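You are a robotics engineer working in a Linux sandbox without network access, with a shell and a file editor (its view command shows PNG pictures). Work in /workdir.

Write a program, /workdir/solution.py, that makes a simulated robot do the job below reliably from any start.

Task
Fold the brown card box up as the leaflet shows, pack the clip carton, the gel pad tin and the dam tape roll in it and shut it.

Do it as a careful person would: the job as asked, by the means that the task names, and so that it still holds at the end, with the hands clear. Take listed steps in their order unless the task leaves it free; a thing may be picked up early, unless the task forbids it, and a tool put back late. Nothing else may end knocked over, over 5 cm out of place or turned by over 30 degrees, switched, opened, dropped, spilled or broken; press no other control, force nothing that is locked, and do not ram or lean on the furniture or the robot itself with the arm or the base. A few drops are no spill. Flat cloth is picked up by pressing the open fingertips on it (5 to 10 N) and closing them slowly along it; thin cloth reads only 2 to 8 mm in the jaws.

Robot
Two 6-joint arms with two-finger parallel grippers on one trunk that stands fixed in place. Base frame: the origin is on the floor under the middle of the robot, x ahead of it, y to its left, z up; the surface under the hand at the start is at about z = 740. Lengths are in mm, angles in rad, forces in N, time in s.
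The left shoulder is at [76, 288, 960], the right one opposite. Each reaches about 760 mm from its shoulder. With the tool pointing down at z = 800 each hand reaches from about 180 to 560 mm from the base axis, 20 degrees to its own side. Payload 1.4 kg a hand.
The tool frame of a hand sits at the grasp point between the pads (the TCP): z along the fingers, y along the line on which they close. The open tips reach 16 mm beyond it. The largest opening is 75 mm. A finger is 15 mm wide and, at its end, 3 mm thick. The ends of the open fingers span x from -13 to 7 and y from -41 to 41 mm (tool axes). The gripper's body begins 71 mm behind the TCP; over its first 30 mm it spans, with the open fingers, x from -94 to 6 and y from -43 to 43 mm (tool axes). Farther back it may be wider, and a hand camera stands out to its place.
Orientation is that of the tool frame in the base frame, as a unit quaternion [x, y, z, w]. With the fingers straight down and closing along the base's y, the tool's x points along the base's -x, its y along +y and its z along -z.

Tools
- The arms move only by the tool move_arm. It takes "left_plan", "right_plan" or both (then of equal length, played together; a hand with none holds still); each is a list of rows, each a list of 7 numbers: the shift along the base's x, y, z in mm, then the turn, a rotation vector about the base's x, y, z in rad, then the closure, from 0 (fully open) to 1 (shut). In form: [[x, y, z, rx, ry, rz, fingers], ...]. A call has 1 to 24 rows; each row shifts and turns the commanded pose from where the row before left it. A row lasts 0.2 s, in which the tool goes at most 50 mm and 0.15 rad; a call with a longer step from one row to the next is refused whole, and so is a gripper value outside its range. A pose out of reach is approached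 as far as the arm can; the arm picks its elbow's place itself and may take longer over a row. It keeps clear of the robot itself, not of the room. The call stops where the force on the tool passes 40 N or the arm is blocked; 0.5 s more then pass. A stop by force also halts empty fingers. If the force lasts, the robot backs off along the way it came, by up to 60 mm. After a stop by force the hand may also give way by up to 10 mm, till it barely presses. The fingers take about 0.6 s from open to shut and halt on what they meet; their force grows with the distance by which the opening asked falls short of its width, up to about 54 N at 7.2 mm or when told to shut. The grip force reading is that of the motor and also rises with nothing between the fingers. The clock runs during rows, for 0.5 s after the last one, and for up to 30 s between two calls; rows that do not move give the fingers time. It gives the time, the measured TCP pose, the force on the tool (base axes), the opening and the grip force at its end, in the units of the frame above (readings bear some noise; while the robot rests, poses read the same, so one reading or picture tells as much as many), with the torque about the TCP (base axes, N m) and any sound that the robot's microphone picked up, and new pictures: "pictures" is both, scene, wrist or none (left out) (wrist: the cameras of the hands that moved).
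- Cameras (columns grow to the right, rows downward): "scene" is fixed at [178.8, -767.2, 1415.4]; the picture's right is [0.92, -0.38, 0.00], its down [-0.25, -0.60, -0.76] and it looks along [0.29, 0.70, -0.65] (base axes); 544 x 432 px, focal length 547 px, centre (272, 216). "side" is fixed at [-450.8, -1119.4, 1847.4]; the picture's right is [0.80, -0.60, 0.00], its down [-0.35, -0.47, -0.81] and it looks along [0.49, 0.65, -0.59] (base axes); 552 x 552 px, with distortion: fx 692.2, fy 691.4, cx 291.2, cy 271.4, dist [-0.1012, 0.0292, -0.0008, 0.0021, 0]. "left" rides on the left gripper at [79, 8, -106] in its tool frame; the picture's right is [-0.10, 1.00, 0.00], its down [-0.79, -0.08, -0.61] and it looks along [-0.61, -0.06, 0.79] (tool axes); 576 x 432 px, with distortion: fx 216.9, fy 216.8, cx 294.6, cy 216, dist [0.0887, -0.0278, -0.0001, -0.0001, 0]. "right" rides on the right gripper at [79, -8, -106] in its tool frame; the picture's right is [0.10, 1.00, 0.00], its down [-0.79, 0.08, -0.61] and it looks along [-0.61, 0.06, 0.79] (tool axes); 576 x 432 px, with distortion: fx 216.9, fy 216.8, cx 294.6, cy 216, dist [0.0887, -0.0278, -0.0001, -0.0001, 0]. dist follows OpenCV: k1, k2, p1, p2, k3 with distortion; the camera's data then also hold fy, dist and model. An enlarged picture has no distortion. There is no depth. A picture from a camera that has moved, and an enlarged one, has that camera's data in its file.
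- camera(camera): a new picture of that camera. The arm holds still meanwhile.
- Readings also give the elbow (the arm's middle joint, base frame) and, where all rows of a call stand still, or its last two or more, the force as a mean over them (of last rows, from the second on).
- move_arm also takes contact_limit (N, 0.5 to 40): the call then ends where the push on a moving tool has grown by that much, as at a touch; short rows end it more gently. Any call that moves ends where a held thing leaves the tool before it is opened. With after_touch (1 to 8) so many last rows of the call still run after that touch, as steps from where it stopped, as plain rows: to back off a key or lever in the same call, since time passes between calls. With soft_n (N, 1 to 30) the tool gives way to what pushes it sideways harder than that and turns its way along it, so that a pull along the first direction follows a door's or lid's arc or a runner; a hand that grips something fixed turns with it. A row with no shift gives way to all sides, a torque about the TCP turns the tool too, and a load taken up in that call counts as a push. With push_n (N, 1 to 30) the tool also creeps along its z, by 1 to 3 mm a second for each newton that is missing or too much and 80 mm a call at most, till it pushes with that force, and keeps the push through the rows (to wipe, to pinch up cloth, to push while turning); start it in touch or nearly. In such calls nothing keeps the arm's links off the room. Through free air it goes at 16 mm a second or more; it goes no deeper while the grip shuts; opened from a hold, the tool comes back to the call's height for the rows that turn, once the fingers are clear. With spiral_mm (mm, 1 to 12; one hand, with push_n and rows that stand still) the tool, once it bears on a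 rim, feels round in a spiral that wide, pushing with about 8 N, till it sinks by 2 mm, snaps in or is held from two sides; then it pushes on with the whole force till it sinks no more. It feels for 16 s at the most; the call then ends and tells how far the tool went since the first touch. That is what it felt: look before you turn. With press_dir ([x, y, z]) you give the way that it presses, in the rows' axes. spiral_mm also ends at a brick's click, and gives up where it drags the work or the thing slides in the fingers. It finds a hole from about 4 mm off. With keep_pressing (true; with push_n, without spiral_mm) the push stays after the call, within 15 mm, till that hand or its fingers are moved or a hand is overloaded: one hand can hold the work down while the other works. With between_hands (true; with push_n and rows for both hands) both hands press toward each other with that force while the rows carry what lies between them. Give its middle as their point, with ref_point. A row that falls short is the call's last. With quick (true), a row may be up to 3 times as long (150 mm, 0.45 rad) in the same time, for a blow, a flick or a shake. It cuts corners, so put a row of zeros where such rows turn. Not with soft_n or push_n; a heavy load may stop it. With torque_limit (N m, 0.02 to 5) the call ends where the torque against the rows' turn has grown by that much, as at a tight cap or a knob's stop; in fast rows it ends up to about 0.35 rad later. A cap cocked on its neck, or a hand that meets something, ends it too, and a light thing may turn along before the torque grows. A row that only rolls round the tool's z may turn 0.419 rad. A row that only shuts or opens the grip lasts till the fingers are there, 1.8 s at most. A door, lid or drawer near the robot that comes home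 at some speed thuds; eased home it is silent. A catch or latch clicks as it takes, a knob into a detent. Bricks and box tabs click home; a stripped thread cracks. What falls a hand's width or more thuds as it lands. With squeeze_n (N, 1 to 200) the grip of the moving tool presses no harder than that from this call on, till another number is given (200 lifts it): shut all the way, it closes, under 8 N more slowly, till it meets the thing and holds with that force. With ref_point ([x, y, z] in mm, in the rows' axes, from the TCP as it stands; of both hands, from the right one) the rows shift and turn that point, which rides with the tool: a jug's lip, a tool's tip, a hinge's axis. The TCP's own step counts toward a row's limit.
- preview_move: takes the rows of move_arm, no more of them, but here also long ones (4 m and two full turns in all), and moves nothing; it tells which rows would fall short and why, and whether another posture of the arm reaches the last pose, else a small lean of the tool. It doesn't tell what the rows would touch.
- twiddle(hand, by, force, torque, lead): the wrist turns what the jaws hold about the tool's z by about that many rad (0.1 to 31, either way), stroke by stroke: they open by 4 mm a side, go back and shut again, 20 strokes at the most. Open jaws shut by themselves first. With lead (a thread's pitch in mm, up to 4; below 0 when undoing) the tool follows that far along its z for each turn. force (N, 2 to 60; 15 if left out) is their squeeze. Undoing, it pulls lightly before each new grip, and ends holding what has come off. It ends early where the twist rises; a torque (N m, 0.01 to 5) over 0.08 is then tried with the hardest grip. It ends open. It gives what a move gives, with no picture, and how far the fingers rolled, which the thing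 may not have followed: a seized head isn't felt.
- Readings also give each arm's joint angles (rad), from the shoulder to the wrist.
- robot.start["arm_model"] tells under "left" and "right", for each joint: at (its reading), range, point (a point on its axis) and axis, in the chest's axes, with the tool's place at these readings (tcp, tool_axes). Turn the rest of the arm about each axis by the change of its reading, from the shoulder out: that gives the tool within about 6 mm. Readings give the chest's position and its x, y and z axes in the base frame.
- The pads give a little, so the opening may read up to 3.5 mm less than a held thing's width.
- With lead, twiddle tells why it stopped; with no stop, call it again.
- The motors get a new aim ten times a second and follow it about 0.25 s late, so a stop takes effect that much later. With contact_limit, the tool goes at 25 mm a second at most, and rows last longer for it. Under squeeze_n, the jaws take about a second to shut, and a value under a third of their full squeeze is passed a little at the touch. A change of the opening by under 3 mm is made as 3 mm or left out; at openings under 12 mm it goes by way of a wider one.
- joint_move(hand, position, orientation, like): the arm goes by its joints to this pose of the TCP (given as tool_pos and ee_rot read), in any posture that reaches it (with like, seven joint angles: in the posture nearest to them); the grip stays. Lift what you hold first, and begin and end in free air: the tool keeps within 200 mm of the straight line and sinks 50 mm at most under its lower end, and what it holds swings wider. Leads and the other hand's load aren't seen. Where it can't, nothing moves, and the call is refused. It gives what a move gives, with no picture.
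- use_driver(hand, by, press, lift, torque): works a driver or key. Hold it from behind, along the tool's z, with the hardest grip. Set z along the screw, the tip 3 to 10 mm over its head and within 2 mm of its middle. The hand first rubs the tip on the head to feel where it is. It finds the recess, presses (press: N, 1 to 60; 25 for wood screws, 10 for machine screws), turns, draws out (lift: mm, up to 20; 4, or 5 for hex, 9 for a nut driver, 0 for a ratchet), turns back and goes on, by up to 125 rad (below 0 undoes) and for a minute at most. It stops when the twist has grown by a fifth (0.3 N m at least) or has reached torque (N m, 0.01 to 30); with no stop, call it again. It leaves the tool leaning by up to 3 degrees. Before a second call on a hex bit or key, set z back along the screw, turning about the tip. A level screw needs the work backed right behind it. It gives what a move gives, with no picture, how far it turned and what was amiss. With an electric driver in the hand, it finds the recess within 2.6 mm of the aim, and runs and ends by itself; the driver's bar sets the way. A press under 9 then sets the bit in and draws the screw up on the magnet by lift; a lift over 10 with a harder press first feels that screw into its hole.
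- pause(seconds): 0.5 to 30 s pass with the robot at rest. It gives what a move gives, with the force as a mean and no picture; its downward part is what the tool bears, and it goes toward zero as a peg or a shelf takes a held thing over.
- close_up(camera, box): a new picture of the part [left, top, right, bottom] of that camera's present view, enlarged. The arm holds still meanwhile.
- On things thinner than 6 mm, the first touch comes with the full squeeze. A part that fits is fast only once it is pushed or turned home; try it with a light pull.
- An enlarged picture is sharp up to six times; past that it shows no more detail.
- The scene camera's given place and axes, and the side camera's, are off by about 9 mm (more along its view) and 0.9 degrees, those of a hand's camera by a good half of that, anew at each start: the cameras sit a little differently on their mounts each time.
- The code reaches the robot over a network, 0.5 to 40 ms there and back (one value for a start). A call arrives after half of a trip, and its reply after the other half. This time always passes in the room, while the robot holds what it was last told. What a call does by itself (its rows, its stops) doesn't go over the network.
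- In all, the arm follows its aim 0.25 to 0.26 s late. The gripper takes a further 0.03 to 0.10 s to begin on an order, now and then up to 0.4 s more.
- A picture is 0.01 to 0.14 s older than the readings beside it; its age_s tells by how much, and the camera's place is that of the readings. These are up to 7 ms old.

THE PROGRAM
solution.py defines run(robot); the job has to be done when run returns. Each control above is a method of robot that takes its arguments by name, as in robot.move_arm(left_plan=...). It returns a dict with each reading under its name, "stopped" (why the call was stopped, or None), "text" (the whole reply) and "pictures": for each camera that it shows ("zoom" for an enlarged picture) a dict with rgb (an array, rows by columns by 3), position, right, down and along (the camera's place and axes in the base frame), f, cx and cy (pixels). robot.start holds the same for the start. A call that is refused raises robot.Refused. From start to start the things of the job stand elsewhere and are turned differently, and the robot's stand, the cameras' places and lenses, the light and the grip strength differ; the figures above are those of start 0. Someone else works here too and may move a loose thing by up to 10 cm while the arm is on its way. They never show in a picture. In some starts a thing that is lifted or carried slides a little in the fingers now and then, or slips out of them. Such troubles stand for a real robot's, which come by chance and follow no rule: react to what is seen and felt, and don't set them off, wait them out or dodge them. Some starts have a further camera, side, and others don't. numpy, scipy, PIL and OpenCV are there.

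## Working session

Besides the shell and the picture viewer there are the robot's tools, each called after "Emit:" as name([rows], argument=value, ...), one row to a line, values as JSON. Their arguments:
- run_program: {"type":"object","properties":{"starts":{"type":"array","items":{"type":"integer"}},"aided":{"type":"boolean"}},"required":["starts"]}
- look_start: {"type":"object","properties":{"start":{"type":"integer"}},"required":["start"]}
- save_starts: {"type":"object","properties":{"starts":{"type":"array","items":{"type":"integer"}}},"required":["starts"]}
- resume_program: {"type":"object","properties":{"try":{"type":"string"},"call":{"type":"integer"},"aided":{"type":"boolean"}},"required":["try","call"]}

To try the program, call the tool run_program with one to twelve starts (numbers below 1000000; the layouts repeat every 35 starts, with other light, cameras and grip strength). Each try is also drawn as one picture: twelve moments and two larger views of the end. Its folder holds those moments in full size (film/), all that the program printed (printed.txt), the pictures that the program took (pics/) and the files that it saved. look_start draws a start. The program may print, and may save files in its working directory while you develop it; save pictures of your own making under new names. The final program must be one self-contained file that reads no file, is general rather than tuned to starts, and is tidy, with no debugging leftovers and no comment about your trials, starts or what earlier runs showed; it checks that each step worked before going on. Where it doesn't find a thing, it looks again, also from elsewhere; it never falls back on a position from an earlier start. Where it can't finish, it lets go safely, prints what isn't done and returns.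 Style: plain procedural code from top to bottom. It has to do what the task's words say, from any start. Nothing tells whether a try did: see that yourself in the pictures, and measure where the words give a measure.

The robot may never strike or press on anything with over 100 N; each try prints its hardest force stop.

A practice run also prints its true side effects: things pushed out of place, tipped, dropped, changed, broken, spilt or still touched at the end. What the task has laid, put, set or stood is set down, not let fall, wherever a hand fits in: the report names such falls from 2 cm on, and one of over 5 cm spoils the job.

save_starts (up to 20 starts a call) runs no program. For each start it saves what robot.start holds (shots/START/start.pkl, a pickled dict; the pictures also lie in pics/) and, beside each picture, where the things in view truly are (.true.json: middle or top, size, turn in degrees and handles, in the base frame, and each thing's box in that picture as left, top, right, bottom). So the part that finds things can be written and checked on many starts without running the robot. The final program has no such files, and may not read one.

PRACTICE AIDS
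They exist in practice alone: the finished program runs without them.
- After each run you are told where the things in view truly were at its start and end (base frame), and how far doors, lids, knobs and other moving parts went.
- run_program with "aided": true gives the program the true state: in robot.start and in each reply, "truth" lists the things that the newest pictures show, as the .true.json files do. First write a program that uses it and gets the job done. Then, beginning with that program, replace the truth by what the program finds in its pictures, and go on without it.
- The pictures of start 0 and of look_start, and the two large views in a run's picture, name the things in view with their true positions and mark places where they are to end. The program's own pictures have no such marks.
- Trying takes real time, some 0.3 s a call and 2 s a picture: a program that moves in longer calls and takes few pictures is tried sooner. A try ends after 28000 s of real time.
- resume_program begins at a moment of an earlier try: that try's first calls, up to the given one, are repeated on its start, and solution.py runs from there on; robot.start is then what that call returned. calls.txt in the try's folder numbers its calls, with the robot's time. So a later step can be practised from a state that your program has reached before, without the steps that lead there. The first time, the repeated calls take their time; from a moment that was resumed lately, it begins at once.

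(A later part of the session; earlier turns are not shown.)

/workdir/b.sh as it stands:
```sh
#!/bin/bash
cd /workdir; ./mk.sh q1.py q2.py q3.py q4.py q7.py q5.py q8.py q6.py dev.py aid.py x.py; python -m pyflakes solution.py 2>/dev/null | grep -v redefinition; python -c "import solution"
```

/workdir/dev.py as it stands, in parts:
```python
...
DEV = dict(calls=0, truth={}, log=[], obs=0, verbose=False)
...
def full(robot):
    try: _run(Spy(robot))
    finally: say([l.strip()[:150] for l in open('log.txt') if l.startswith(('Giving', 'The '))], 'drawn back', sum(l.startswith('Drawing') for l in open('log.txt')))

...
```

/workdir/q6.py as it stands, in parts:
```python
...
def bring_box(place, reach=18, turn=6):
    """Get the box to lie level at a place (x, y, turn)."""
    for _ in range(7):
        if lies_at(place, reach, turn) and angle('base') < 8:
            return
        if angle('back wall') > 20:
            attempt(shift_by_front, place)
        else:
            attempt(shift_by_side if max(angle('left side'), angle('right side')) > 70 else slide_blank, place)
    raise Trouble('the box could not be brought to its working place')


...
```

View /workdir/runs/094_start84/film.png

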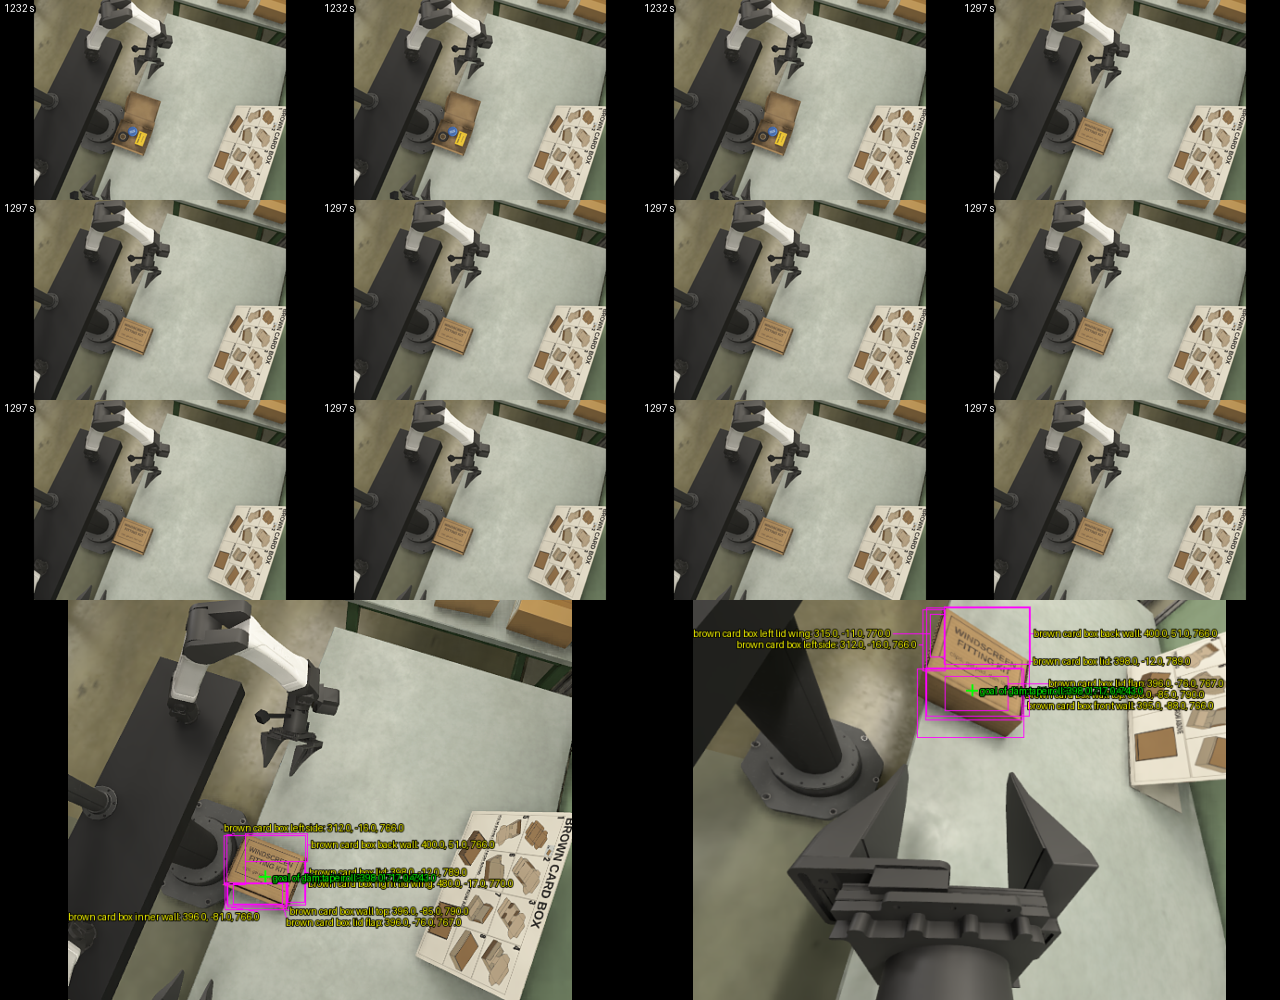

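```bash
cd /workdir && for d in runs/089_start*; do echo "== $d"; awk '/pry_up/{exit} /slide_blank|STOP|Drawing|seen|edge/{print}' $d/log.txt | cut -c1-170; done
```

```text
== runs/089_start70
edge 180 box [array([ 499.2, -165. ,   -3.1])]
  seen #6 0.88 499 -165 -3.1  | err -0.5 0.3 0.1 
> 51 slide_blank [338.   0. -90.] t 164
  seen #7 0.08 363 12 -94.3  | err -40.4 121.4 -45.5 
  seen #8 0.91 403 -109 -48.7  | err -0.7 0.4 0.1 
> 66 slide_blank [338.   0. -90.] t 205
  seen #9 0.86 341 -15 -82.5  | err -0.5 1.5 0.2 
> 77 slide_blank [338.   0. -90.] t 232
  seen #10 0.85 337 -9 -85.7  | err -0.8 1.4 0.1 
== runs/089_start71
edge 176 box [array([490. , -53.9, 109.9])]
  seen #8 0.86 490 -54 109.7  | err -0.1 0.1 0.0 
> 71 slide_blank [338.   0. -90.] t 206
   STOP 74 slide_blank:1053 None ["right hand out of reach, approached as far as the arm can: row 5 (row 5: the arm would meet the robot's body; short by 14.0 mm and 0.05
Drawing back: a move was cut short (out of reach)
   STOP 77 back_off:733 None ["right hand out of reach, approached as far as the arm can: row 7 (row 7: the arm would meet the robot's body; short by 17.0 mm and 0.0 rad)
  seen #9 0.83 494 -41 111.7  | err -0.1 0.8 0.0 
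> 81 slide_blank [338.   0. -90.] t 229
   STOP 85 slide_blank:1055 stopped in row 12 (right hand): the force on the tool passed its limit at 40 N (the readings are from after the stop); the commanded pose is n
Drawing back: a move was cut short (stopped in row 12 (right hand): the force on the tool passed its limit at 40 N (the readings are from after the stop); the commanded p
  seen #10 0.83 476 -13 123.2  | err -0.4 0.8 -0.0 
> 92 slide_blank [338.   0. -90.] t 256
   STOP 98 slide_blank:1060 stopped in row 3 (left hand): the force on the tool passed its limit at 40 N (the readings are from after the stop); the commanded pose is now
Drawing back: a move was cut short (stopped in row 3 (left hand): the force on the tool passed its limit at 40 N (the readings are from after the stop); the commanded pos
  seen #11 0.02 482 -11 124.5  | err 28.6 -79.3 -58.4 
  seen #12 0.81 452 70 -177.1  | err -1.4 0.8 0.3 
> 108 slide_blank [338.   0. -90.] t 301
  seen #13 0.09 343 -16 -85.8  | err -36.0 -109.5 43.2 
  seen #14 0.84 378 94 -128.7  | err -0.2 1.4 0.3 
> 122 slide_blank [338.   0. -90.] t 340
   STOP 129 slide_blank:1060 stopped in row 3 (right hand): the arm was blocked (hand on something outside); the commanded pose is now the measured one []
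Drawing back: a move was cut short (stopped in row 3 (right hand): the arm was blocked (hand on something outside); the commanded pose is now the measured one)
  seen #15 0.06 381 106 -130.3  | err 23.6 79.6 -32.0 
  seen #16 0.74 357 28 -98.3  | err -0.4 1.3 -0.0 
> 139 slide_blank [338.   0. -90.] t 385
  seen #17 0.83 340 9 -94.6  | err -0.6 0.8 0.1 
== runs/089_start73
edge 176 box [array([310.4, 115.6, -97.2])]
  seen #6 0.89 311 116 -97.2  | err 1.1 0.1 0.9 
> 58 slide_blank [338.   0. -90.] t 191
  seen #7 0.84 335 10 -89.8  | err 1.8 0.2 0.9 
== runs/089_start74
edge 320 box [array([451.1,  50.9, -96.4])]
  seen #8 0.82 451 51 -96.4  | err -0.5 0.5 0.6 
> 72 slide_blank [338.   0. -90.] t 218
  seen #9 0.91 345 7 -92.6  | err 1.0 -0.7 0.6 
== runs/089_start75
edge 284 box [array([ 409.6,  100.4, -120.1])]
  seen #6 0.79 410 102 -120.1  | err 0.6 1.4 0.0 
> 55 slide_blank [338.   0. -90.] t 183
   STOP 59 slide_blank:1055 stopped in row 18 (right hand): the arm was blocked (hand on something outside); the commanded pose is now the measured one []
Drawing back: a move was cut short (stopped in row 18 (right hand): the arm was blocked (hand on something outside); the commanded pose is now the measured one)
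  seen #7 0.04 411 97 -123.9  | err 59.2 64.1 -21.7 
  seen #8 0.71 351 34 -102.3  | err -0.4 1.8 -0.1 
> 69 slide_blank [338.   0. -90.] t 224
  seen #9 0.76 336 8 -92.3  | err 0.4 0.7 -0.1 
== runs/089_start76
edge 276 box [array([ 500.9,  -36.3, -135.1])]
  seen #8 0.85 502 -37 -135.1  | err 0.7 -0.9 -0.1 
> 69 slide_blank [338.   0. -90.] t 210
  seen #9 0.90 349 21 -98.9  | err 0.3 -0.4 0.3 
> 80 slide_blank [338.   0. -90.] t 236
  seen #10 0.92 338 7 -90.1  | err 0.0 -0.3 0.2 
== runs/089_start77
edge 284 box [array([ 438.2,   84.5, -108.4])]
  seen #6 0.84 438 85 -108.3  | err -0.4 1.0 -0.1 
> 56 slide_blank [338.   0. -90.] t 184
   STOP 60 slide_blank:1055 stopped in row 18 (right hand): the arm was blocked (hand on something outside); the commanded pose is now the measured one []
Drawing back: a move was cut short (stopped in row 18 (right hand): the arm was blocked (hand on something outside); the commanded pose is now the measured one)
  seen #7 0.03 423 84 -111.3  | err 67.3 70.7 -16.1 
  seen #8 0.78 355 15 -95.2  | err -0.6 1.3 -0.1 
> 70 slide_blank [338.   0. -90.] t 225
  seen #9 0.84 339 1 -91.2  | err -0.5 1.3 -0.1 
== runs/089_start78
edge 224 box [array([401.4,  42. , -70.8])]
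  seen #6 0.85 401 43 -70.8  | err -0.7 0.7 0.2 
> 56 slide_blank [338.   0. -90.] t 170
  seen #7 0.89 344 -3 -84.0  | err 0.4 0.2 0.1 
> 67 slide_blank [338.   0. -90.] t 194
  seen #8 0.90 339 -2 -87.4  | err 0.5 -0.2 0.4 
== runs/089_start79
edge 228 box [array([477.8, -23.5, -25.4])]
Drawing back: the hand missed the gel pad tin
  seen #8 0.80 477 -23 -25.4  | err -1.0 0.5 0.7 
> 69 slide_blank [338.   0. -90.] t 217
  seen #9 0.10 341 -13 -90.1  | err -9.0 16.9 -14.7 
  seen #10 0.79 349 -32 -74.8  | err -0.3 -1.7 0.6 
> 84 slide_blank [338.   0. -90.] t 258
  seen #11 0.90 333 -10 -85.7  | err -0.8 -1.4 0.8 
== runs/089_start80
edge 172 box [array([289.2, 113.4, -95.1])]
  seen #8 0.75 289 114 -95.0  | err -0.1 0.5 -0.3 
> 67 slide_blank [338.   0. -90.] t 207
  seen #9 0.73 336 9 -89.1  | err -0.4 -0.0 -0.3 
== runs/089_start82
edge 180 box [array([319.9, -37.6, -86.2])]
  seen #8 0.79 320 -37 -86.2  | err 0.2 0.2 -0.3 
> 63 slide_blank [338.   0. -90.] t 196
  seen #9 0.83 340 -4 -86.4  | err 0.6 0.9 -0.3 
== runs/089_start84
edge 324 box [array([ 461.7,  125.7, -118.4])]
  seen #6 0.84 461 126 -118.4  | err -0.9 -0.0 -0.3 
> 62 slide_blank [338.   0. -90.] t 189
  seen #7 0.90 341 14 -93.9  | err -0.6 0.4 -0.2 
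> 73 slide_blank [338.   0. -90.] t 216
  seen #8 0.90 337 -1 -90.6  | err -1.0 0.9 -0.3 
```

```bash
cd /workdir && grep -B6 -A8 "missed the gel" runs/089_start79/log.txt runs/089_start84/log.txt | cut -c1-200; cat runs/089_start79/calls.txt | sed -n 36,48p | cut -c1-250
```

```text
runs/089_start79/log.txt-  hover #2 0.94 carton [ 368.  -278.5  740.   104. ] err 4 -2 2
runs/089_start79/log.txt-   grasp [(44.4, 11.7)]
runs/089_start79/log.txt-  found #3 +0 carton [ 405.5 -407.   740.   106. ] err 6 -1 2; tin [ 547. -244.  740.    0.] err 4 -1 0; roll [459. 356. 740.   0.] err -4 -1 0
runs/089_start79/log.txt-> 34 set_aside gel pad tin t 126
runs/089_start79/log.txt-  hover #4 0.83 tin [ 546.5 -242.   740.     0. ] err 3 1 0
runs/089_start79/log.txt-   grasp [(0.0, 1.7)]
runs/089_start79/log.txt:Drawing back: the hand missed the gel pad tin
runs/089_start79/log.txt-  found #5 +0 carton [ 404.5 -410.5  740.   105. ] err 5 -4 1; tin [ 585.5 -292.   740.     0. ] err 4 -1 0; roll [459. 357. 740.   0.] err -4 0 0
runs/089_start79/log.txt-> 50 set_aside gel pad tin t 165
runs/089_start79/log.txt-  hover #6 0.83 tin [ 588. -289.  740.    0.] err 7 2 0
runs/089_start79/log.txt-   grasp [(49.8, 8.5)]
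runs/089_start79/log.txt-  found #7 +0 carton [ 404.  -410.5  740.   105. ] err 5 -4 1; tin [ 512.  -411.5  740.     0. ] err 6 -2 0; roll [459. 357. 740.   0.] err -4 0 0
runs/089_start79/log.txt-  seen #8 0.80 477 -23 -25.4  | err -1.0 0.5 0.7 
runs/089_start79/log.txt-> 69 slide_blank [338.   0. -90.] t 217
runs/089_start79/log.txt-  seen #9 0.10 341 -13 -90.1  | err -9.0 16.9 -14.7 
--
runs/089_start84/log.txt-  seen #30 0.73 398 -26 -0.7  | err -0.1 -0.9 -0.7 
runs/089_start84/log.txt-  found #31 +0 carton [443. -21. 743.  89.] err -0 -1 -1
runs/089_start84/log.txt-  found #32 +4 tin [ 519.5 -410.5  740.     0. ] err -1 -3 0
runs/089_start84/log.txt-> 399 carry gel pad tin t 1096
runs/089_start84/log.txt-  hover #33 0.78 tin [ 521. -407.  740.    0.] err 1 1 0
runs/089_start84/log.txt-   grasp [(0.0, 0.1)]
runs/089_start84/log.txt:Drawing back: the hand missed the gel pad tin
runs/089_start84/log.txt-  seen #34 0.74 398 -26 -0.7  | err -0.2 -0.9 -0.7 
runs/089_start84/log.txt-  found #35 +0 carton [443.  -20.5 743.   89. ] err -0 -1 -1
runs/089_start84/log.txt-  found #36 +2 tin [ 461. -460.  740.    0.] err -1 -2 0
runs/089_start84/log.txt-> 417 carry gel pad tin t 1139
runs/089_start84/log.txt-  hover #37 0.78 tin [ 462. -463.  740.    0.] err -0 -5 0
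runs/089_start84/log.txt-   grasp [(50.0, 9.0)]
runs/089_start84/log.txt-  seen #38 0.74 398 -26 -0.6  | err 0.0 -1.0 -0.6 
runs/089_start84/log.txt-  found #39 +0 carton [443.  -20.5 743.   89. ] err -0 -1 -1
36 137.4 s move_arm
37 137.4 s camera
38 139.1 s move_arm
39 140.2 s move_arm
40 141.4 s move_arm
41 142.5 s move_arm
42 143.7 s move_arm
43 145.2 s move_arm
44 151.2 s move_arm
45 154.0 s move_arm
46 154.7 s joint_move
47 157.7 s move_arm
48 158.4 s joint_move
```

```bash
cd /workdir && sed -i 's/    for _ in range(7):\n        if lies_at//' q6.py && python - <<'E'
s=open('q6.py').read()
s=s.replace("    for _ in range(7):\n        if lies_at","    for _ in range(12):\n        if lies_at")
open('q6.py','w').write(s)
E
cat > x.py <<'E'
def run(robot):
    DEV['verbose']=['press_along','roll_front','shut_lid']; full(robot)
E
./b.sh
```

```text
(no output)
```

Emit:
run_program(starts=[107,110,112,116,118,119,120,121,122,124,125,127], aided=true)

```text
start 107: the program ran to its end; ended at 1142 s after 415 calls; force stops 0; side effects: none; picture: runs/095_start107/film.png
truly, at the start (base frame, mm): brown card box middle [410.0, 40.0, 741.0], turned -60.0 degrees; clip carton middle [284.0, -246.0, 750.0], turned -103.0 degrees; brown card box inside top [412.0, 41.0, 743.0], turned -60.0 degrees; gel pad tin middle [396.0, -264.0, 749.0], turned -176.0 degrees; dam tape roll middle [380.0, 395.0, 749.0], turned 132.0 degrees; brown card box left side middle [354.0, 136.0, 741.0], turned to -0.0 degrees (shut 90.0, open 0.0); brown card box left front ear middle [272.0, 89.0, 741.0], turned to -0.0 degrees (shut 90.0, open 0.0); brown card box inner wall middle [281.0, -35.0, 741.0], turned to 0.0 degrees (shut 90.0, open 0.0); brown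 card box wall top middle [305.0, -21.0, 741.0], turned to -0.0 degrees (shut 90.0, open 0.0); brown card box left back ear middle [435.0, 183.0, 741.0], turned to 0.0 degrees (shut 90.0, open 0.0); brown card box front wall middle [329.0, -7.0, 741.0], turned to -0.0 degrees (shut 90.0, open 0.0); brown card box right front ear middle [384.0, -104.0, 741.0], turned to -0.0 degrees (shut 90.0, open 0.0); brown card box back wall middle [491.0, 87.0, 741.0], turned to -0.0 degrees (shut 90.0, open 0.0); brown card box left lid wing middle [520.0, 220.0, 741.0], turned to 0.0 degrees (shut 90.0, open 0.0); brown card box right side middle [466.0, -56.0, 741.0], turned to -0.0 degrees (shut 90.0, open 0.0); brown card box lid middle [568.0, 131.0, 741.0], turned to -0.0 degrees (shut 90.0, open 0.0)
truly, at the end (base frame, mm): brown card box middle [386.0, -30.0, 741.0], turned 0.0 degrees; clip carton middle [434.0, -29.0, 753.0], turned -89.0 degrees; brown card box inside top [386.0, -28.0, 743.0], turned 0.0 degrees; gel pad tin middle [375.0, -8.0, 752.0], turned -129.0 degrees; dam tape roll middle [337.0, -54.0, 752.0], turned 131.0 degrees; brown card box left front ear middle [329.0, -96.0, 765.0], turned to 89.6 degrees (shut 90.0, open 0.0); brown card box wall top middle [386.0, -96.0, 791.0], turned to 89.3 degrees (shut 90.0, open 0.0); brown card box front wall middle [386.0, -99.0, 766.0], turned to 89.4 degrees (shut 90.0, open 0.0); brown card box inner wall middle [386.0, -92.0, 766.0], turned to 89.9 degrees (shut 90.0, open 0.0); brown card box lid flap middle [386.0, -88.0, 767.0], turned to 87.6 degrees (shut 90.0, open 0.0); brown card box right front ear middle [444.0, -95.0, 766.0], turned to 89.6 degrees (shut 90.0, open 0.0); brown card box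 left back ear middle [327.0, 36.0, 765.0], turned to 89.6 degrees (shut 90.0, open 0.0); brown card box left side middle [300.0, -30.0, 766.0], turned to 91.2 degrees (shut 90.0, open 0.0); brown card box left lid wing middle [303.0, -27.0, 770.0], turned to 88.5 degrees (shut 90.0, open 0.0); brown card box back wall middle [385.0, 40.0, 766.0], turned to 89.1 degrees (shut 90.0, open 0.0); brown card box lid middle [386.0, -24.0, 789.0], turned to 92.4 degrees (shut 90.0, open 0.0)
truly, parts that move: brown card box left side turns from 90 (shut) to 0 (open) degrees: -0 at the start, -0 to 140.4 on the way, 91.2 at the end; brown card box left front ear turns from 90 (shut) to 0 (open) degrees: -0 at the start, -12.1 to 153.8 on the way, 89.6 at the end; brown card box inner wall turns from 90 (shut) to 0 (open) degrees: 0 at the start, 0 to 110.7 on the way, 89.9 at the end; brown card box wall top turns from 90 (shut) to 0 (open) degrees: -0 at the start, -0.5 to 98.2 on the way, 89.3 at the end; brown card box left back ear turns from 90 (shut) to 0 (open) degrees: 0 at the start, -12 to 153.8 on the way, 89.6 at the end; brown card box front wall turns from 90 (shut) to 0 (open) degrees: -0 at the start, -1.9 to 90.8 on the way, 89.4 at the end; brown card box right front ear turns from 90 (shut) to 0 (open) degrees: -0 at the start, -9 to 152.8 on the way, 89.6 at the end; brown card box back wall turns from 90 (shut) to 0 (open) degrees: -0 at the start, -1.5 to 90.5 on the way, 89.1 at the end
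['The box is folded, packed and shut.'] drawn back 0

start 110: the program ran to its end; ended at 1189 s after 426 calls; force stops 0; side effects: none; picture: runs/095_start110/film.png
truly, at the start (base frame, mm): brown card box middle [402.0, 100.0, 741.0], turned -120.0 degrees; clip carton middle [648.0, -156.0, 750.0], turned -28.0 degrees; brown card box inside top [404.0, 99.0, 743.0], turned -120.0 degrees; gel pad tin middle [537.0, -195.0, 749.0], turned -24.0 degrees; dam tape roll middle [524.0, 414.0, 749.0], turned -78.0 degrees; brown card box front wall middle [321.0, 147.0, 741.0], turned to -0.0 degrees (shut 90.0, open 0.0); brown card box wall top middle [297.0, 161.0, 741.0], turned to -0.0 degrees (shut 90.0, open 0.0); brown card box left front ear middle [376.0, 244.0, 741.0], turned to -0.0 degrees (shut 90.0, open 0.0); brown card box inner wall middle [273.0, 175.0, 741.0], turned to -0.0 degrees (shut 90.0, open 0.0); brown card box left side middle [458.0, 196.0, 741.0], turned to -0.0 degrees (shut 90.0, open 0.0); brown card box right front ear middle [265.0, 52.0, 741.0], turned to -0.0 degrees (shut 90.0, open 0.0); brown card box right side middle [347.0, 4.0, 741.0], turned to 0.0 degrees (shut 90.0, open 0.0); brown card box back wall middle [484.0, 53.0, 741.0], turned to -0.0 degrees (shut 90.0, open 0.0); brown card box left back ear middle [539.0, 149.0, 741.0], turned to 0.0 degrees (shut 90.0, open 0.0); brown card box right back ear middle [427.0, -43.0, 741.0], turned to 0.0 degrees (shut 90.0, open 0.0); brown card box lid middle [560.0, 9.0, 741.0], turned to -0.0 degrees (shut 90.0, open 0.0)
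truly, at the end (base frame, mm): brown card box middle [382.0, -21.0, 741.0], turned -3.0 degrees; clip carton middle [426.0, -18.0, 753.0], turned 87.0 degrees; brown card box inside top [382.0, -19.0, 743.0], turned -3.0 degrees; gel pad tin middle [377.0, 4.0, 752.0], turned 5.0 degrees; dam tape roll middle [336.0, -39.0, 752.0], turned -139.0 degrees; brown card box left front ear middle [321.0, -83.0, 766.0], turned to 89.6 degrees (shut 90.0, open 0.0); brown card box wall top middle [378.0, -87.0, 791.0], turned to 90.1 degrees (shut 90.0, open 0.0); brown card box front wall middle [378.0, -90.0, 766.0], turned to 89.4 degrees (shut 90.0, open 0.0); brown card box inner wall middle [379.0, -83.0, 766.0], turned to 89.0 degrees (shut 90.0, open 0.0); brown card box lid flap middle [379.0, -79.0, 768.0], turned to 86.3 degrees (shut 90.0, open 0.0); brown card box right front ear middle [436.0, -90.0, 766.0], turned to 89.6 degrees (shut 90.0, open 0.0); brown card box left back ear middle [327.0, 48.0, 766.0], turned to 89.4 degrees (shut 90.0, open 0.0); brown card box back wall middle [386.0, 49.0, 766.0], turned to 87.8 degrees (shut 90.0, open 0.0); brown card box left side middle [296.0, -16.0, 766.0], turned to 89.4 degrees (shut 90.0, open 0.0); brown card box left lid wing middle [300.0, -12.0, 771.0], turned to 88.4 degrees (shut 90.0, open 0.0); brown card box lid middle [383.0, -14.0, 789.0], turned to 93.4 degrees (shut 90.0, open 0.0)
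truly, parts that move: brown card box front wall turns from 90 (shut) to 0 (open) degrees: -0 at the start, -2.6 to 90.9 on the way, 89.4 at the end; brown card box wall top turns from 90 (shut) to 0 (open) degrees: -0 at the start, -0.2 to 97.8 on the way, 90.1 at the end; brown card box left front ear turns from 90 (shut) to 0 (open) degrees: -0 at the start, -9.1 to 153.2 on the way, 89.6 at the end; brown card box inner wall turns from 90 (shut) to 0 (open) degrees: -0 at the start, -0 to 109.5 on the way, 89 at the end; brown card box left side turns from 90 (shut) to 0 (open) degrees: -0 at the start, -0 to 138.9 on the way, 89.4 at the end; brown card box right front ear turns from 90 (shut) to 0 (open) degrees: -0 at the start, -17.2 to 152.8 on the way, 89.6 at the end; brown card box right side turns from 90 (shut) to 0 (open) degrees: 0 at the start, 0 to 142.3 on the way, 89.4 at the end; brown card box back wall turns from 90 (shut) to 0 (open) degrees: -0 at the start, -0.5 to 90.5 on the way, 87.8 at the end
['The box is folded, packed and shut.'] drawn back 0

start 112: the program ran to its end; ended at 1236 s after 445 calls; force stops 0; side effects: none; picture: runs/095_start112/film.png
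truly, at the start (base frame, mm): brown card box middle [429.0, 87.0, 741.0], turned -108.0 degrees; clip carton middle [501.0, -139.0, 750.0], turned 42.0 degrees; brown card box inside top [431.0, 86.0, 743.0], turned -108.0 degrees; gel pad tin middle [424.0, -242.0, 749.0], turned -121.0 degrees; dam tape roll middle [474.0, 362.0, 749.0], turned 108.0 degrees; brown card box inner wall middle [287.0, 133.0, 741.0], turned to -0.0 degrees (shut 90.0, open 0.0); brown card box wall top middle [314.0, 125.0, 741.0], turned to -0.0 degrees (shut 90.0, open 0.0); brown card box front wall middle [340.0, 116.0, 741.0], turned to -0.0 degrees (shut 90.0, open 0.0); brown card box left front ear middle [373.0, 222.0, 741.0], turned to -0.0 degrees (shut 90.0, open 0.0); brown card box right front ear middle [304.0, 11.0, 741.0], turned to -0.0 degrees (shut 90.0, open 0.0); brown card box left side middle [464.0, 192.0, 741.0], turned to 0.0 degrees (shut 90.0, open 0.0); brown card box right side middle [395.0, -19.0, 741.0], turned to 0.0 degrees (shut 90.0, open 0.0); brown card box back wall middle [518.0, 58.0, 741.0], turned to -0.0 degrees (shut 90.0, open 0.0); brown card box right back ear middle [483.0, -48.0, 741.0], turned to 0.0 degrees (shut 90.0, open 0.0); brown card box left back ear middle [552.0, 163.0, 741.0], turned to 0.0 degrees (shut 90.0, open 0.0); brown card box lid middle [602.0, 30.0, 741.0], turned to -0.0 degrees (shut 90.0, open 0.0)
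truly, at the end (base frame, mm): brown card box middle [370.0, -20.0, 741.0], turned -1.0 degrees; clip carton middle [417.0, -21.0, 753.0], turned 89.0 degrees; brown card box inside top [370.0, -18.0, 743.0], turned -1.0 degrees; gel pad tin middle [363.0, 5.0, 752.0], turned -76.0 degrees; dam tape roll middle [323.0, -38.0, 752.0], turned 107.0 degrees; brown card box left front ear middle [311.0, -84.0, 766.0], turned to 89.6 degrees (shut 90.0, open 0.0); brown card box wall top middle [369.0, -86.0, 790.0], turned to 90.6 degrees (shut 90.0, open 0.0); brown card box front wall middle [369.0, -89.0, 766.0], turned to 89.4 degrees (shut 90.0, open 0.0); brown card box inner wall middle [369.0, -82.0, 766.0], turned to 88.6 degrees (shut 90.0, open 0.0); brown card box lid flap middle [369.0, -78.0, 770.0], turned to 86.7 degrees (shut 90.0, open 0.0); brown card box right front ear middle [426.0, -87.0, 766.0], turned to 89.6 degrees (shut 90.0, open 0.0); brown card box left back ear middle [313.0, 48.0, 766.0], turned to 89.4 degrees (shut 90.0, open 0.0); brown card box back wall middle [372.0, 50.0, 766.0], turned to 87.4 degrees (shut 90.0, open 0.0); brown card box left side middle [284.0, -18.0, 766.0], turned to 89.5 degrees (shut 90.0, open 0.0); brown card box left lid wing middle [288.0, -13.0, 772.0], turned to 88.2 degrees (shut 90.0, open 0.0); brown card box lid middle [371.0, -13.0, 790.0], turned to 93.0 degrees (shut 90.0, open 0.0)
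truly, parts that move: brown card box inner wall turns from 90 (shut) to 0 (open) degrees: -0 at the start, -0 to 110.5 on the way, 88.6 at the end; brown card box wall top turns from 90 (shut) to 0 (open) degrees: -0 at the start, -0.3 to 97.2 on the way, 90.6 at the end; brown card box front wall turns from 90 (shut) to 0 (open) degrees: -0 at the start, -1.6 to 91 on the way, 89.4 at the end; brown card box left front ear turns from 90 (shut) to 0 (open) degrees: -0 at the start, -9.7 to 154 on the way, 89.6 at the end; brown card box right front ear turns from 90 (shut) to 0 (open) degrees: -0 at the start, -14.3 to 153.7 on the way, 89.6 at the end; brown card box left side turns from 90 (shut) to 0 (open) degrees: 0 at the start, 0 to 139.2 on the way, 89.5 at the end; brown card box right side turns from 90 (shut) to 0 (open) degrees: 0 at the start, 0 to 141.4 on the way, 89.4 at the end; brown card box back wall turns from 90 (shut) to 0 (open) degrees: -0 at the start, -0.4 to 90.5 on the way, 87.4 at the end
['The box is folded, packed and shut.'] drawn back 2

start 116: the program ran to its end; ended at 1316 s after 475 calls; force stops 0; side effects: none; picture: runs/095_start116/film.png
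truly, at the start (base frame, mm): brown card box middle [423.0, 109.0, 741.0], turned 142.0 degrees; clip carton middle [511.0, -243.0, 750.0], turned -114.0 degrees; brown card box inside top [422.0, 108.0, 743.0], turned 142.0 degrees; gel pad tin middle [402.0, -232.0, 749.0], turned -41.0 degrees; dam tape roll middle [304.0, 317.0, 749.0], turned 80.0 degrees; brown card box left lid wing middle [386.0, -99.0, 741.0], turned to 0.0 degrees (shut 90.0, open 0.0); brown card box right back ear middle [278.0, 105.0, 741.0], turned to 0.0 degrees (shut 90.0, open 0.0); brown card box right side middle [335.0, 178.0, 741.0], turned to 0.0 degrees (shut 90.0, open 0.0); brown card box lid flap middle [257.0, -100.0, 741.0], turned to 0.0 degrees (shut 90.0, open 0.0); brown card box lid middle [309.0, -34.0, 741.0], turned to 0.0 degrees (shut 90.0, open 0.0); brown card box back wall middle [364.0, 35.0, 741.0], turned to -0.0 degrees (shut 90.0, open 0.0); brown card box left back ear middle [452.0, -33.0, 741.0], turned to 0.0 degrees (shut 90.0, open 0.0); brown card box right lid wing middle [229.0, 26.0, 741.0], turned to 0.0 degrees (shut 90.0, open 0.0); brown card box right front ear middle [394.0, 252.0, 741.0], turned to -0.0 degrees (shut 90.0, open 0.0); brown card box front wall middle [481.0, 183.0, 741.0], turned to -0.0 degrees (shut 90.0, open 0.0); brown card box wall top middle [498.0, 204.0, 741.0], turned to -0.0 degrees (shut 90.0, open 0.0)
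truly, at the end (base frame, mm): brown card box middle [386.0, -26.0, 741.0], turned -2.0 degrees; clip carton middle [431.0, -26.0, 753.0], turned -91.0 degrees; brown card box inside top [386.0, -25.0, 743.0], turned -2.0 degrees; gel pad tin middle [375.0, -1.0, 752.0], turned -42.0 degrees; dam tape roll middle [337.0, -44.0, 752.0], turned 81.0 degrees; brown card box left front ear middle [327.0, -91.0, 766.0], turned to 89.6 degrees (shut 90.0, open 0.0); brown card box wall top middle [385.0, -92.0, 791.0], turned to 89.1 degrees (shut 90.0, open 0.0); brown card box front wall middle [385.0, -96.0, 766.0], turned to 89.4 degrees (shut 90.0, open 0.0); brown card box inner wall middle [385.0, -89.0, 766.0], turned to 90.1 degrees (shut 90.0, open 0.0); brown card box lid flap middle [385.0, -84.0, 768.0], turned to 86.6 degrees (shut 90.0, open 0.0); brown card box right front ear middle [442.0, -94.0, 766.0], turned to 89.6 degrees (shut 90.0, open 0.0); brown card box left back ear middle [329.0, 41.0, 766.0], turned to 89.5 degrees (shut 90.0, open 0.0); brown card box back wall middle [388.0, 44.0, 766.0], turned to 87.8 degrees (shut 90.0, open 0.0); brown card box left side middle [300.0, -24.0, 766.0], turned to 90.2 degrees (shut 90.0, open 0.0); brown card box left lid wing middle [304.0, -20.0, 771.0], turned to 88.0 degrees (shut 90.0, open 0.0); brown card box lid middle [387.0, -20.0, 789.0], turned to 93.2 degrees (shut 90.0, open 0.0)
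truly, parts that move: brown card box left lid wing turns from 90 (shut) to 0 (open) degrees: 0 at the start, 0 to 148.9 on the way, 88 at the end; brown card box right back ear turns from 90 (shut) to 0 (open) degrees: 0 at the start, -14.6 to 153 on the way, 89.4 at the end; brown card box right side turns from 90 (shut) to 0 (open) degrees: 0 at the start, 0 to 141.6 on the way, 89.4 at the end; brown card box lid flap turns from 90 (shut) to 0 (open) degrees: 0 at the start, -14.2 to 115.9 on the way, 86.6 at the end; brown card box lid turns from 90 (shut) to 0 (open) degrees: 0 at the start, -0.7 to 93.2 on the way, 93.2 at the end; brown card box back wall turns from 90 (shut) to 0 (open) degrees: -0 at the start, -0.9 to 90.5 on the way, 87.8 at the end; brown card box left back ear turns from 90 (shut) to 0 (open) degrees: 0 at the start, -10.4 to 154.6 on the way, 89.5 at the end; brown card box right lid wing turns from 90 (shut) to 0 (open) degrees: 0 at the start, 0 to 151.3 on the way, 88.7 at the end
['The box is folded, packed and shut.'] drawn back 0

start 118: the program ran to its end; ended at 1246 s after 457 calls; force stops 0; side effects: none; picture: runs/095_start118/film.png
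truly, at the start (base frame, mm): brown card box middle [456.0, 141.0, 741.0], turned 84.0 degrees; clip carton middle [330.0, -236.0, 750.0], turned 161.0 degrees; brown card box inside top [455.0, 141.0, 743.0], turned 84.0 degrees; gel pad tin middle [520.0, -215.0, 749.0], turned -19.0 degrees; dam tape roll middle [468.0, 349.0, 749.0], turned -128.0 degrees; brown card box right lid wing middle [284.0, 262.0, 741.0], turned to 0.0 degrees (shut 90.0, open 0.0); brown card box right back ear middle [376.0, 262.0, 741.0], turned to 0.0 degrees (shut 90.0, open 0.0); brown card box back wall middle [363.0, 152.0, 741.0], turned to -0.0 degrees (shut 90.0, open 0.0); brown card box left back ear middle [351.0, 41.0, 741.0], turned to 0.0 degrees (shut 90.0, open 0.0); brown card box lid middle [275.0, 162.0, 741.0], turned to -0.0 degrees (shut 90.0, open 0.0); brown card box left lid wing middle [261.0, 62.0, 741.0], turned to 0.0 degrees (shut 90.0, open 0.0); brown card box left side middle [444.0, 31.0, 741.0], turned to -0.0 degrees (shut 90.0, open 0.0); brown card box right side middle [469.0, 252.0, 741.0], turned to -0.0 degrees (shut 90.0, open 0.0); brown card box lid flap middle [192.0, 171.0, 741.0], turned to -0.0 degrees (shut 90.0, open 0.0); brown card box left front ear middle [538.0, 20.0, 741.0], turned to -0.0 degrees (shut 90.0, open 0.0); brown card box right front ear middle [563.0, 241.0, 741.0], turned to -0.0 degrees (shut 90.0, open 0.0)
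truly, at the end (base frame, mm): brown card box middle [391.0, -31.0, 741.0], turned -2.0 degrees; clip carton middle [436.0, -32.0, 753.0], turned -92.0 degrees; brown card box inside top [391.0, -29.0, 743.0], turned -2.0 degrees; gel pad tin middle [381.0, -5.0, 752.0], turned -48.0 degrees; dam tape roll middle [343.0, -51.0, 752.0], turned -129.0 degrees; brown card box left front ear middle [331.0, -95.0, 766.0], turned to 89.6 degrees (shut 90.0, open 0.0); brown card box wall top middle [388.0, -97.0, 791.0], turned to 88.8 degrees (shut 90.0, open 0.0); brown card box front wall middle [388.0, -100.0, 766.0], turned to 89.4 degrees (shut 90.0, open 0.0); brown card box inner wall middle [388.0, -93.0, 767.0], turned to 90.4 degrees (shut 90.0, open 0.0); brown card box lid flap middle [389.0, -89.0, 768.0], turned to 86.2 degrees (shut 90.0, open 0.0); brown card box right front ear middle [446.0, -99.0, 766.0], turned to 89.6 degrees (shut 90.0, open 0.0); brown card box left back ear middle [334.0, 37.0, 766.0], turned to 89.5 degrees (shut 90.0, open 0.0); brown card box left side middle [304.0, -28.0, 766.0], turned to 90.9 degrees (shut 90.0, open 0.0); brown card box back wall middle [393.0, 39.0, 766.0], turned to 87.5 degrees (shut 90.0, open 0.0); brown card box left lid wing middle [308.0, -24.0, 771.0], turned to 88.8 degrees (shut 90.0, open 0.0); brown card box lid middle [391.0, -24.0, 789.0], turned to 93.5 degrees (shut 90.0, open 0.0)
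truly, parts that move: brown card box right lid wing turns from 90 (shut) to 0 (open) degrees: 0 at the start, 0 to 150.9 on the way, 88.7 at the end; brown card box right back ear turns from 90 (shut) to 0 (open) degrees: 0 at the start, -13.2 to 152.9 on the way, 89.4 at the end; brown card box back wall turns from 90 (shut) to 0 (open) degrees: -0 at the start, -0.7 to 90.5 on the way, 87.5 at the end; brown card box left back ear turns from 90 (shut) to 0 (open) degrees: 0 at the start, -10.5 to 154.2 on the way, 89.5 at the end; brown card box lid turns from 90 (shut) to 0 (open) degrees: -0 at the start, -3.4 to 93.5 on the way, 93.5 at the end; brown card box left lid wing turns from 90 (shut) to 0 (open) degrees: 0 at the start, 0 to 150.5 on the way, 88.8 at the end; brown card box left side turns from 90 (shut) to 0 (open) degrees: -0 at the start, -0 to 139.6 on the way, 90.9 at the end; brown card box right side turns from 90 (shut) to 0 (open) degrees: -0 at the start, -0.1 to 140.9 on the way, 89.4 at the end
['The box is folded, packed and shut.'] drawn back 1

start 119: the program ran to its end; ended at 1237 s after 457 calls; force stops 0; side effects: none; picture: runs/095_start119/film.png
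truly, at the start (base frame, mm): brown card box middle [460.0, 130.0, 741.0], turned -118.0 degrees; clip carton middle [472.0, -173.0, 750.0], turned -13.0 degrees; brown card box inside top [461.0, 129.0, 743.0], turned -118.0 degrees; gel pad tin middle [486.0, -73.0, 749.0], turned -130.0 degrees; dam tape roll middle [595.0, 521.0, 749.0], turned 22.0 degrees; brown card box inner wall middle [328.0, 200.0, 741.0], turned to -0.0 degrees (shut 90.0, open 0.0); brown card box wall top middle [352.0, 187.0, 741.0], turned to -0.0 degrees (shut 90.0, open 0.0); brown card box front wall middle [377.0, 174.0, 741.0], turned to -0.0 degrees (shut 90.0, open 0.0); brown card box left front ear middle [428.0, 273.0, 741.0], turned to -0.0 degrees (shut 90.0, open 0.0); brown card box right front ear middle [324.0, 77.0, 741.0], turned to -0.0 degrees (shut 90.0, open 0.0); brown card box left side middle [512.0, 228.0, 741.0], turned to 0.0 degrees (shut 90.0, open 0.0); brown card box right side middle [407.0, 32.0, 741.0], turned to 0.0 degrees (shut 90.0, open 0.0); brown card box back wall middle [542.0, 86.0, 741.0], turned to -0.0 degrees (shut 90.0, open 0.0); brown card box left back ear middle [594.0, 184.0, 741.0], turned to 0.0 degrees (shut 90.0, open 0.0); brown card box right back ear middle [490.0, -12.0, 741.0], turned to 0.0 degrees (shut 90.0, open 0.0); brown card box lid middle [621.0, 44.0, 741.0], turned to -0.0 degrees (shut 90.0, open 0.0)
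truly, at the end (base frame, mm): brown card box middle [387.0, -25.0, 741.0], turned 0.0 degrees; clip carton middle [430.0, -24.0, 753.0], turned 91.0 degrees; brown card box inside top [387.0, -23.0, 743.0], turned 0.0 degrees; gel pad tin middle [376.0, -2.0, 752.0], turned -85.0 degrees; dam tape roll middle [336.0, -46.0, 752.0], turned -99.0 degrees; brown card box left front ear middle [330.0, -91.0, 766.0], turned to 89.6 degrees (shut 90.0, open 0.0); brown card box wall top middle [387.0, -91.0, 791.0], turned to 90.0 degrees (shut 90.0, open 0.0); brown card box front wall middle [387.0, -94.0, 766.0], turned to 89.4 degrees (shut 90.0, open 0.0); brown card box inner wall middle [387.0, -87.0, 766.0], turned to 89.2 degrees (shut 90.0, open 0.0); brown card box lid flap middle [387.0, -83.0, 766.0], turned to 85.9 degrees (shut 90.0, open 0.0); brown card box right front ear middle [445.0, -91.0, 766.0], turned to 89.6 degrees (shut 90.0, open 0.0); brown card box left back ear middle [328.0, 41.0, 766.0], turned to 89.5 degrees (shut 90.0, open 0.0); brown card box left side middle [301.0, -25.0, 766.0], turned to 90.5 degrees (shut 90.0, open 0.0); brown card box left lid wing middle [305.0, -21.0, 770.0], turned to 88.1 degrees (shut 90.0, open 0.0); brown card box back wall middle [387.0, 45.0, 766.0], turned to 88.0 degrees (shut 90.0, open 0.0); brown card box lid middle [387.0, -18.0, 788.0], turned to 93.8 degrees (shut 90.0, open 0.0)
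truly, parts that move: brown card box inner wall turns from 90 (shut) to 0 (open) degrees: -0 at the start, -0 to 99.8 on the way, 89.2 at the end; brown card box wall top turns from 90 (shut) to 0 (open) degrees: -0 at the start, -0.3 to 98 on the way, 90 at the end; brown card box front wall turns from 90 (shut) to 0 (open) degrees: -0 at the start, -1.7 to 90.7 on the way, 89.4 at the end; brown card box left front ear turns from 90 (shut) to 0 (open) degrees: -0 at the start, -7.4 to 154.2 on the way, 89.6 at the end; brown card box right front ear turns from 90 (shut) to 0 (open) degrees: -0 at the start, -13.8 to 154.2 on the way, 89.6 at the end; brown card box left side turns from 90 (shut) to 0 (open) degrees: 0 at the start, 0 to 138.1 on the way, 90.5 at the end; brown card box right side turns from 90 (shut) to 0 (open) degrees: 0 at the start, 0 to 141.2 on the way, 89.5 at the end; brown card box back wall turns from 90 (shut) to 0 (open) degrees: -0 at the start, -1.6 to 90.5 on the way, 88 at the end
['The box is folded, packed and shut.'] drawn back 0

start 120: the program ran to its end; ended at 1203 s after 432 calls; force stops 0; side effects: none; picture: runs/095_start120/film.png
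truly, at the start (base frame, mm): brown card box middle [396.0, 35.0, 741.0], turned -13.0 degrees; clip carton middle [259.0, -199.0, 750.0], turned -35.0 degrees; brown card box inside top [396.0, 37.0, 743.0], turned -13.0 degrees; gel pad tin middle [375.0, -267.0, 749.0], turned 139.0 degrees; dam tape roll middle [257.0, 340.0, 749.0], turned -87.0 degrees; brown card box left side middle [287.0, 61.0, 741.0], turned to -0.0 degrees (shut 90.0, open 0.0); brown card box left back ear middle [309.0, 151.0, 741.0], turned to 0.0 degrees (shut 90.0, open 0.0); brown card box back wall middle [417.0, 127.0, 741.0], turned to -0.0 degrees (shut 90.0, open 0.0); brown card box left lid wing middle [340.0, 239.0, 741.0], turned to 0.0 degrees (shut 90.0, open 0.0); brown card box left front ear middle [266.0, -32.0, 741.0], turned to -0.0 degrees (shut 90.0, open 0.0); brown card box inner wall middle [362.0, -110.0, 741.0], turned to 0.0 degrees (shut 90.0, open 0.0); brown card box wall top middle [368.0, -83.0, 741.0], turned to -0.0 degrees (shut 90.0, open 0.0); brown card box lid middle [437.0, 213.0, 741.0], turned to -0.0 degrees (shut 90.0, open 0.0); brown card box front wall middle [374.0, -56.0, 741.0], turned to -0.0 degrees (shut 90.0, open 0.0); brown card box right side middle [504.0, 10.0, 741.0], turned to -0.0 degrees (shut 90.0, open 0.0); brown card box right back ear middle [525.0, 101.0, 741.0], turned to 0.0 degrees (shut 90.0, open 0.0)
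truly, at the end (base frame, mm): brown card box middle [375.0, -22.0, 741.0], turned -2.0 degrees; clip carton middle [419.0, -23.0, 753.0], turned 89.0 degrees; brown card box inside top [375.0, -20.0, 743.0], turned -2.0 degrees; gel pad tin middle [366.0, 4.0, 752.0], turned 107.0 degrees; dam tape roll middle [326.0, -38.0, 752.0], turned -104.0 degrees; brown card box left front ear middle [315.0, -86.0, 766.0], turned to 89.6 degrees (shut 90.0, open 0.0); brown card box wall top middle [372.0, -88.0, 791.0], turned to 88.7 degrees (shut 90.0, open 0.0); brown card box front wall middle [372.0, -91.0, 766.0], turned to 89.4 degrees (shut 90.0, open 0.0); brown card box inner wall middle [372.0, -84.0, 767.0], turned to 90.4 degrees (shut 90.0, open 0.0); brown card box lid flap middle [372.0, -80.0, 768.0], turned to 86.1 degrees (shut 90.0, open 0.0); brown card box right front ear middle [430.0, -90.0, 766.0], turned to 89.6 degrees (shut 90.0, open 0.0); brown card box left back ear middle [318.0, 46.0, 766.0], turned to 89.4 degrees (shut 90.0, open 0.0); brown card box back wall middle [377.0, 48.0, 766.0], turned to 87.5 degrees (shut 90.0, open 0.0); brown card box left side middle [288.0, -19.0, 766.0], turned to 89.4 degrees (shut 90.0, open 0.0); brown card box left lid wing middle [292.0, -15.0, 771.0], turned to 88.4 degrees (shut 90.0, open 0.0); brown card box lid middle [375.0, -15.0, 789.0], turned to 93.6 degrees (shut 90.0, open 0.0)
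truly, parts that move: brown card box left side turns from 90 (shut) to 0 (open) degrees: -0 at the start, -0 to 139.8 on the way, 89.4 at the end; brown card box left back ear turns from 90 (shut) to 0 (open) degrees: 0 at the start, -10.8 to 153.5 on the way, 89.4 at the end; brown card box back wall turns from 90 (shut) to 0 (open) degrees: -0 at the start, -0.6 to 90.5 on the way, 87.5 at the end; brown card box left lid wing turns from 90 (shut) to 0 (open) degrees: 0 at the start, 0 to 150.5 on the way, 88.4 at the end; brown card box left front ear turns from 90 (shut) to 0 (open) degrees: -0 at the start, -10.8 to 154.2 on the way, 89.6 at the end; brown card box inner wall turns from 90 (shut) to 0 (open) degrees: 0 at the start, 0 to 109.4 on the way, 90.4 at the end; brown card box wall top turns from 90 (shut) to 0 (open) degrees: -0 at the start, -0.5 to 98.4 on the way, 88.7 at the end; brown card box lid turns from 90 (shut) to 0 (open) degrees: -0 at the start, -0.5 to 93.6 on the way, 93.6 at the end
['The box is folded, packed and shut.'] drawn back 0

start 121: the program ran to its end; ended at 1330 s after 477 calls; force stops 0; side effects: none; picture: runs/095_start121/film.png
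truly, at the start (base frame, mm): brown card box middle [349.0, 143.0, 741.0], turned 40.0 degrees; clip carton middle [301.0, -193.0, 750.0], turned -133.0 degrees; brown card box inside top [348.0, 145.0, 743.0], turned 40.0 degrees; gel pad tin middle [235.0, -85.0, 749.0], turned 164.0 degrees; dam tape roll middle [433.0, 307.0, 749.0], turned 164.0 degrees; brown card box right back ear middle [373.0, 286.0, 741.0], turned to 0.0 degrees (shut 90.0, open 0.0); brown card box back wall middle [288.0, 215.0, 741.0], turned to -0.0 degrees (shut 90.0, open 0.0); brown card box left front ear middle [326.0, -1.0, 741.0], turned to -0.0 degrees (shut 90.0, open 0.0); brown card box right side middle [433.0, 216.0, 741.0], turned to 0.0 degrees (shut 90.0, open 0.0); brown card box right lid wing middle [305.0, 349.0, 741.0], turned to 0.0 degrees (shut 90.0, open 0.0); brown card box lid middle [231.0, 282.0, 741.0], turned to -0.0 degrees (shut 90.0, open 0.0); brown card box inner wall middle [446.0, 30.0, 741.0], turned to -0.0 degrees (shut 90.0, open 0.0); brown card box left side middle [264.0, 71.0, 741.0], turned to -0.0 degrees (shut 90.0, open 0.0); brown card box wall top middle [428.0, 51.0, 741.0], turned to -0.0 degrees (shut 90.0, open 0.0); brown card box front wall middle [410.0, 72.0, 741.0], turned to -0.0 degrees (shut 90.0, open 0.0); brown card box right front ear middle [495.0, 143.0, 741.0], turned to -0.0 degrees (shut 90.0, open 0.0)
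truly, at the end (base frame, mm): brown card box middle [386.0, -21.0, 741.0], turned -1.0 degrees; clip carton middle [434.0, -18.0, 753.0], turned -92.0 degrees; brown card box inside top [386.0, -19.0, 743.0], turned -1.0 degrees; gel pad tin middle [378.0, 8.0, 752.0], turned 166.0 degrees; dam tape roll middle [339.0, -38.0, 752.0], turned 164.0 degrees; brown card box left front ear middle [329.0, -86.0, 766.0], turned to 89.6 degrees (shut 90.0, open 0.0); brown card box wall top middle [386.0, -87.0, 791.0], turned to 89.7 degrees (shut 90.0, open 0.0); brown card box front wall middle [386.0, -90.0, 766.0], turned to 89.4 degrees (shut 90.0, open 0.0); brown card box inner wall middle [386.0, -83.0, 766.0], turned to 89.5 degrees (shut 90.0, open 0.0); brown card box lid flap middle [386.0, -79.0, 767.0], turned to 86.9 degrees (shut 90.0, open 0.0); brown card box right front ear middle [443.0, -88.0, 766.0], turned to 89.6 degrees (shut 90.0, open 0.0); brown card box left back ear middle [328.0, 45.0, 766.0], turned to 89.6 degrees (shut 90.0, open 0.0); brown card box back wall middle [387.0, 49.0, 766.0], turned to 88.6 degrees (shut 90.0, open 0.0); brown card box left side middle [300.0, -20.0, 766.0], turned to 90.4 degrees (shut 90.0, open 0.0); brown card box left lid wing middle [304.0, -17.0, 770.0], turned to 88.2 degrees (shut 90.0, open 0.0); brown card box lid middle [386.0, -15.0, 789.0], turned to 93.0 degrees (shut 90.0, open 0.0)
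truly, parts that move: brown card box right back ear turns from 90 (shut) to 0 (open) degrees: 0 at the start, -11.4 to 153.4 on the way, 89.5 at the end; brown card box back wall turns from 90 (shut) to 0 (open) degrees: -0 at the start, -2.5 to 90.5 on the way, 88.6 at the end; brown card box left front ear turns from 90 (shut) to 0 (open) degrees: -0 at the start, -9.8 to 154.4 on the way, 89.6 at the end; brown card box right side turns from 90 (shut) to 0 (open) degrees: 0 at the start, -0.1 to 140.1 on the way, 89.4 at the end; brown card box right lid wing turns from 90 (shut) to 0 (open) degrees: 0 at the start, 0 to 151.4 on the way, 88.9 at the end; brown card box lid turns from 90 (shut) to 0 (open) degrees: -0 at the start, -2.2 to 93 on the way, 93 at the end; brown card box inner wall turns from 90 (shut) to 0 (open) degrees: -0 at the start, -0 to 108.8 on the way, 89.5 at the end; brown card box left side turns from 90 (shut) to 0 (open) degrees: -0 at the start, -0 to 139.3 on the way, 90.4 at the end
['The box is folded, packed and shut.'] drawn back 1

start 122: the program ran to its end; ended at 1260 s after 454 calls; force stops 1, the hardest at 40 N; side effects: none; picture: runs/095_start122/film.png
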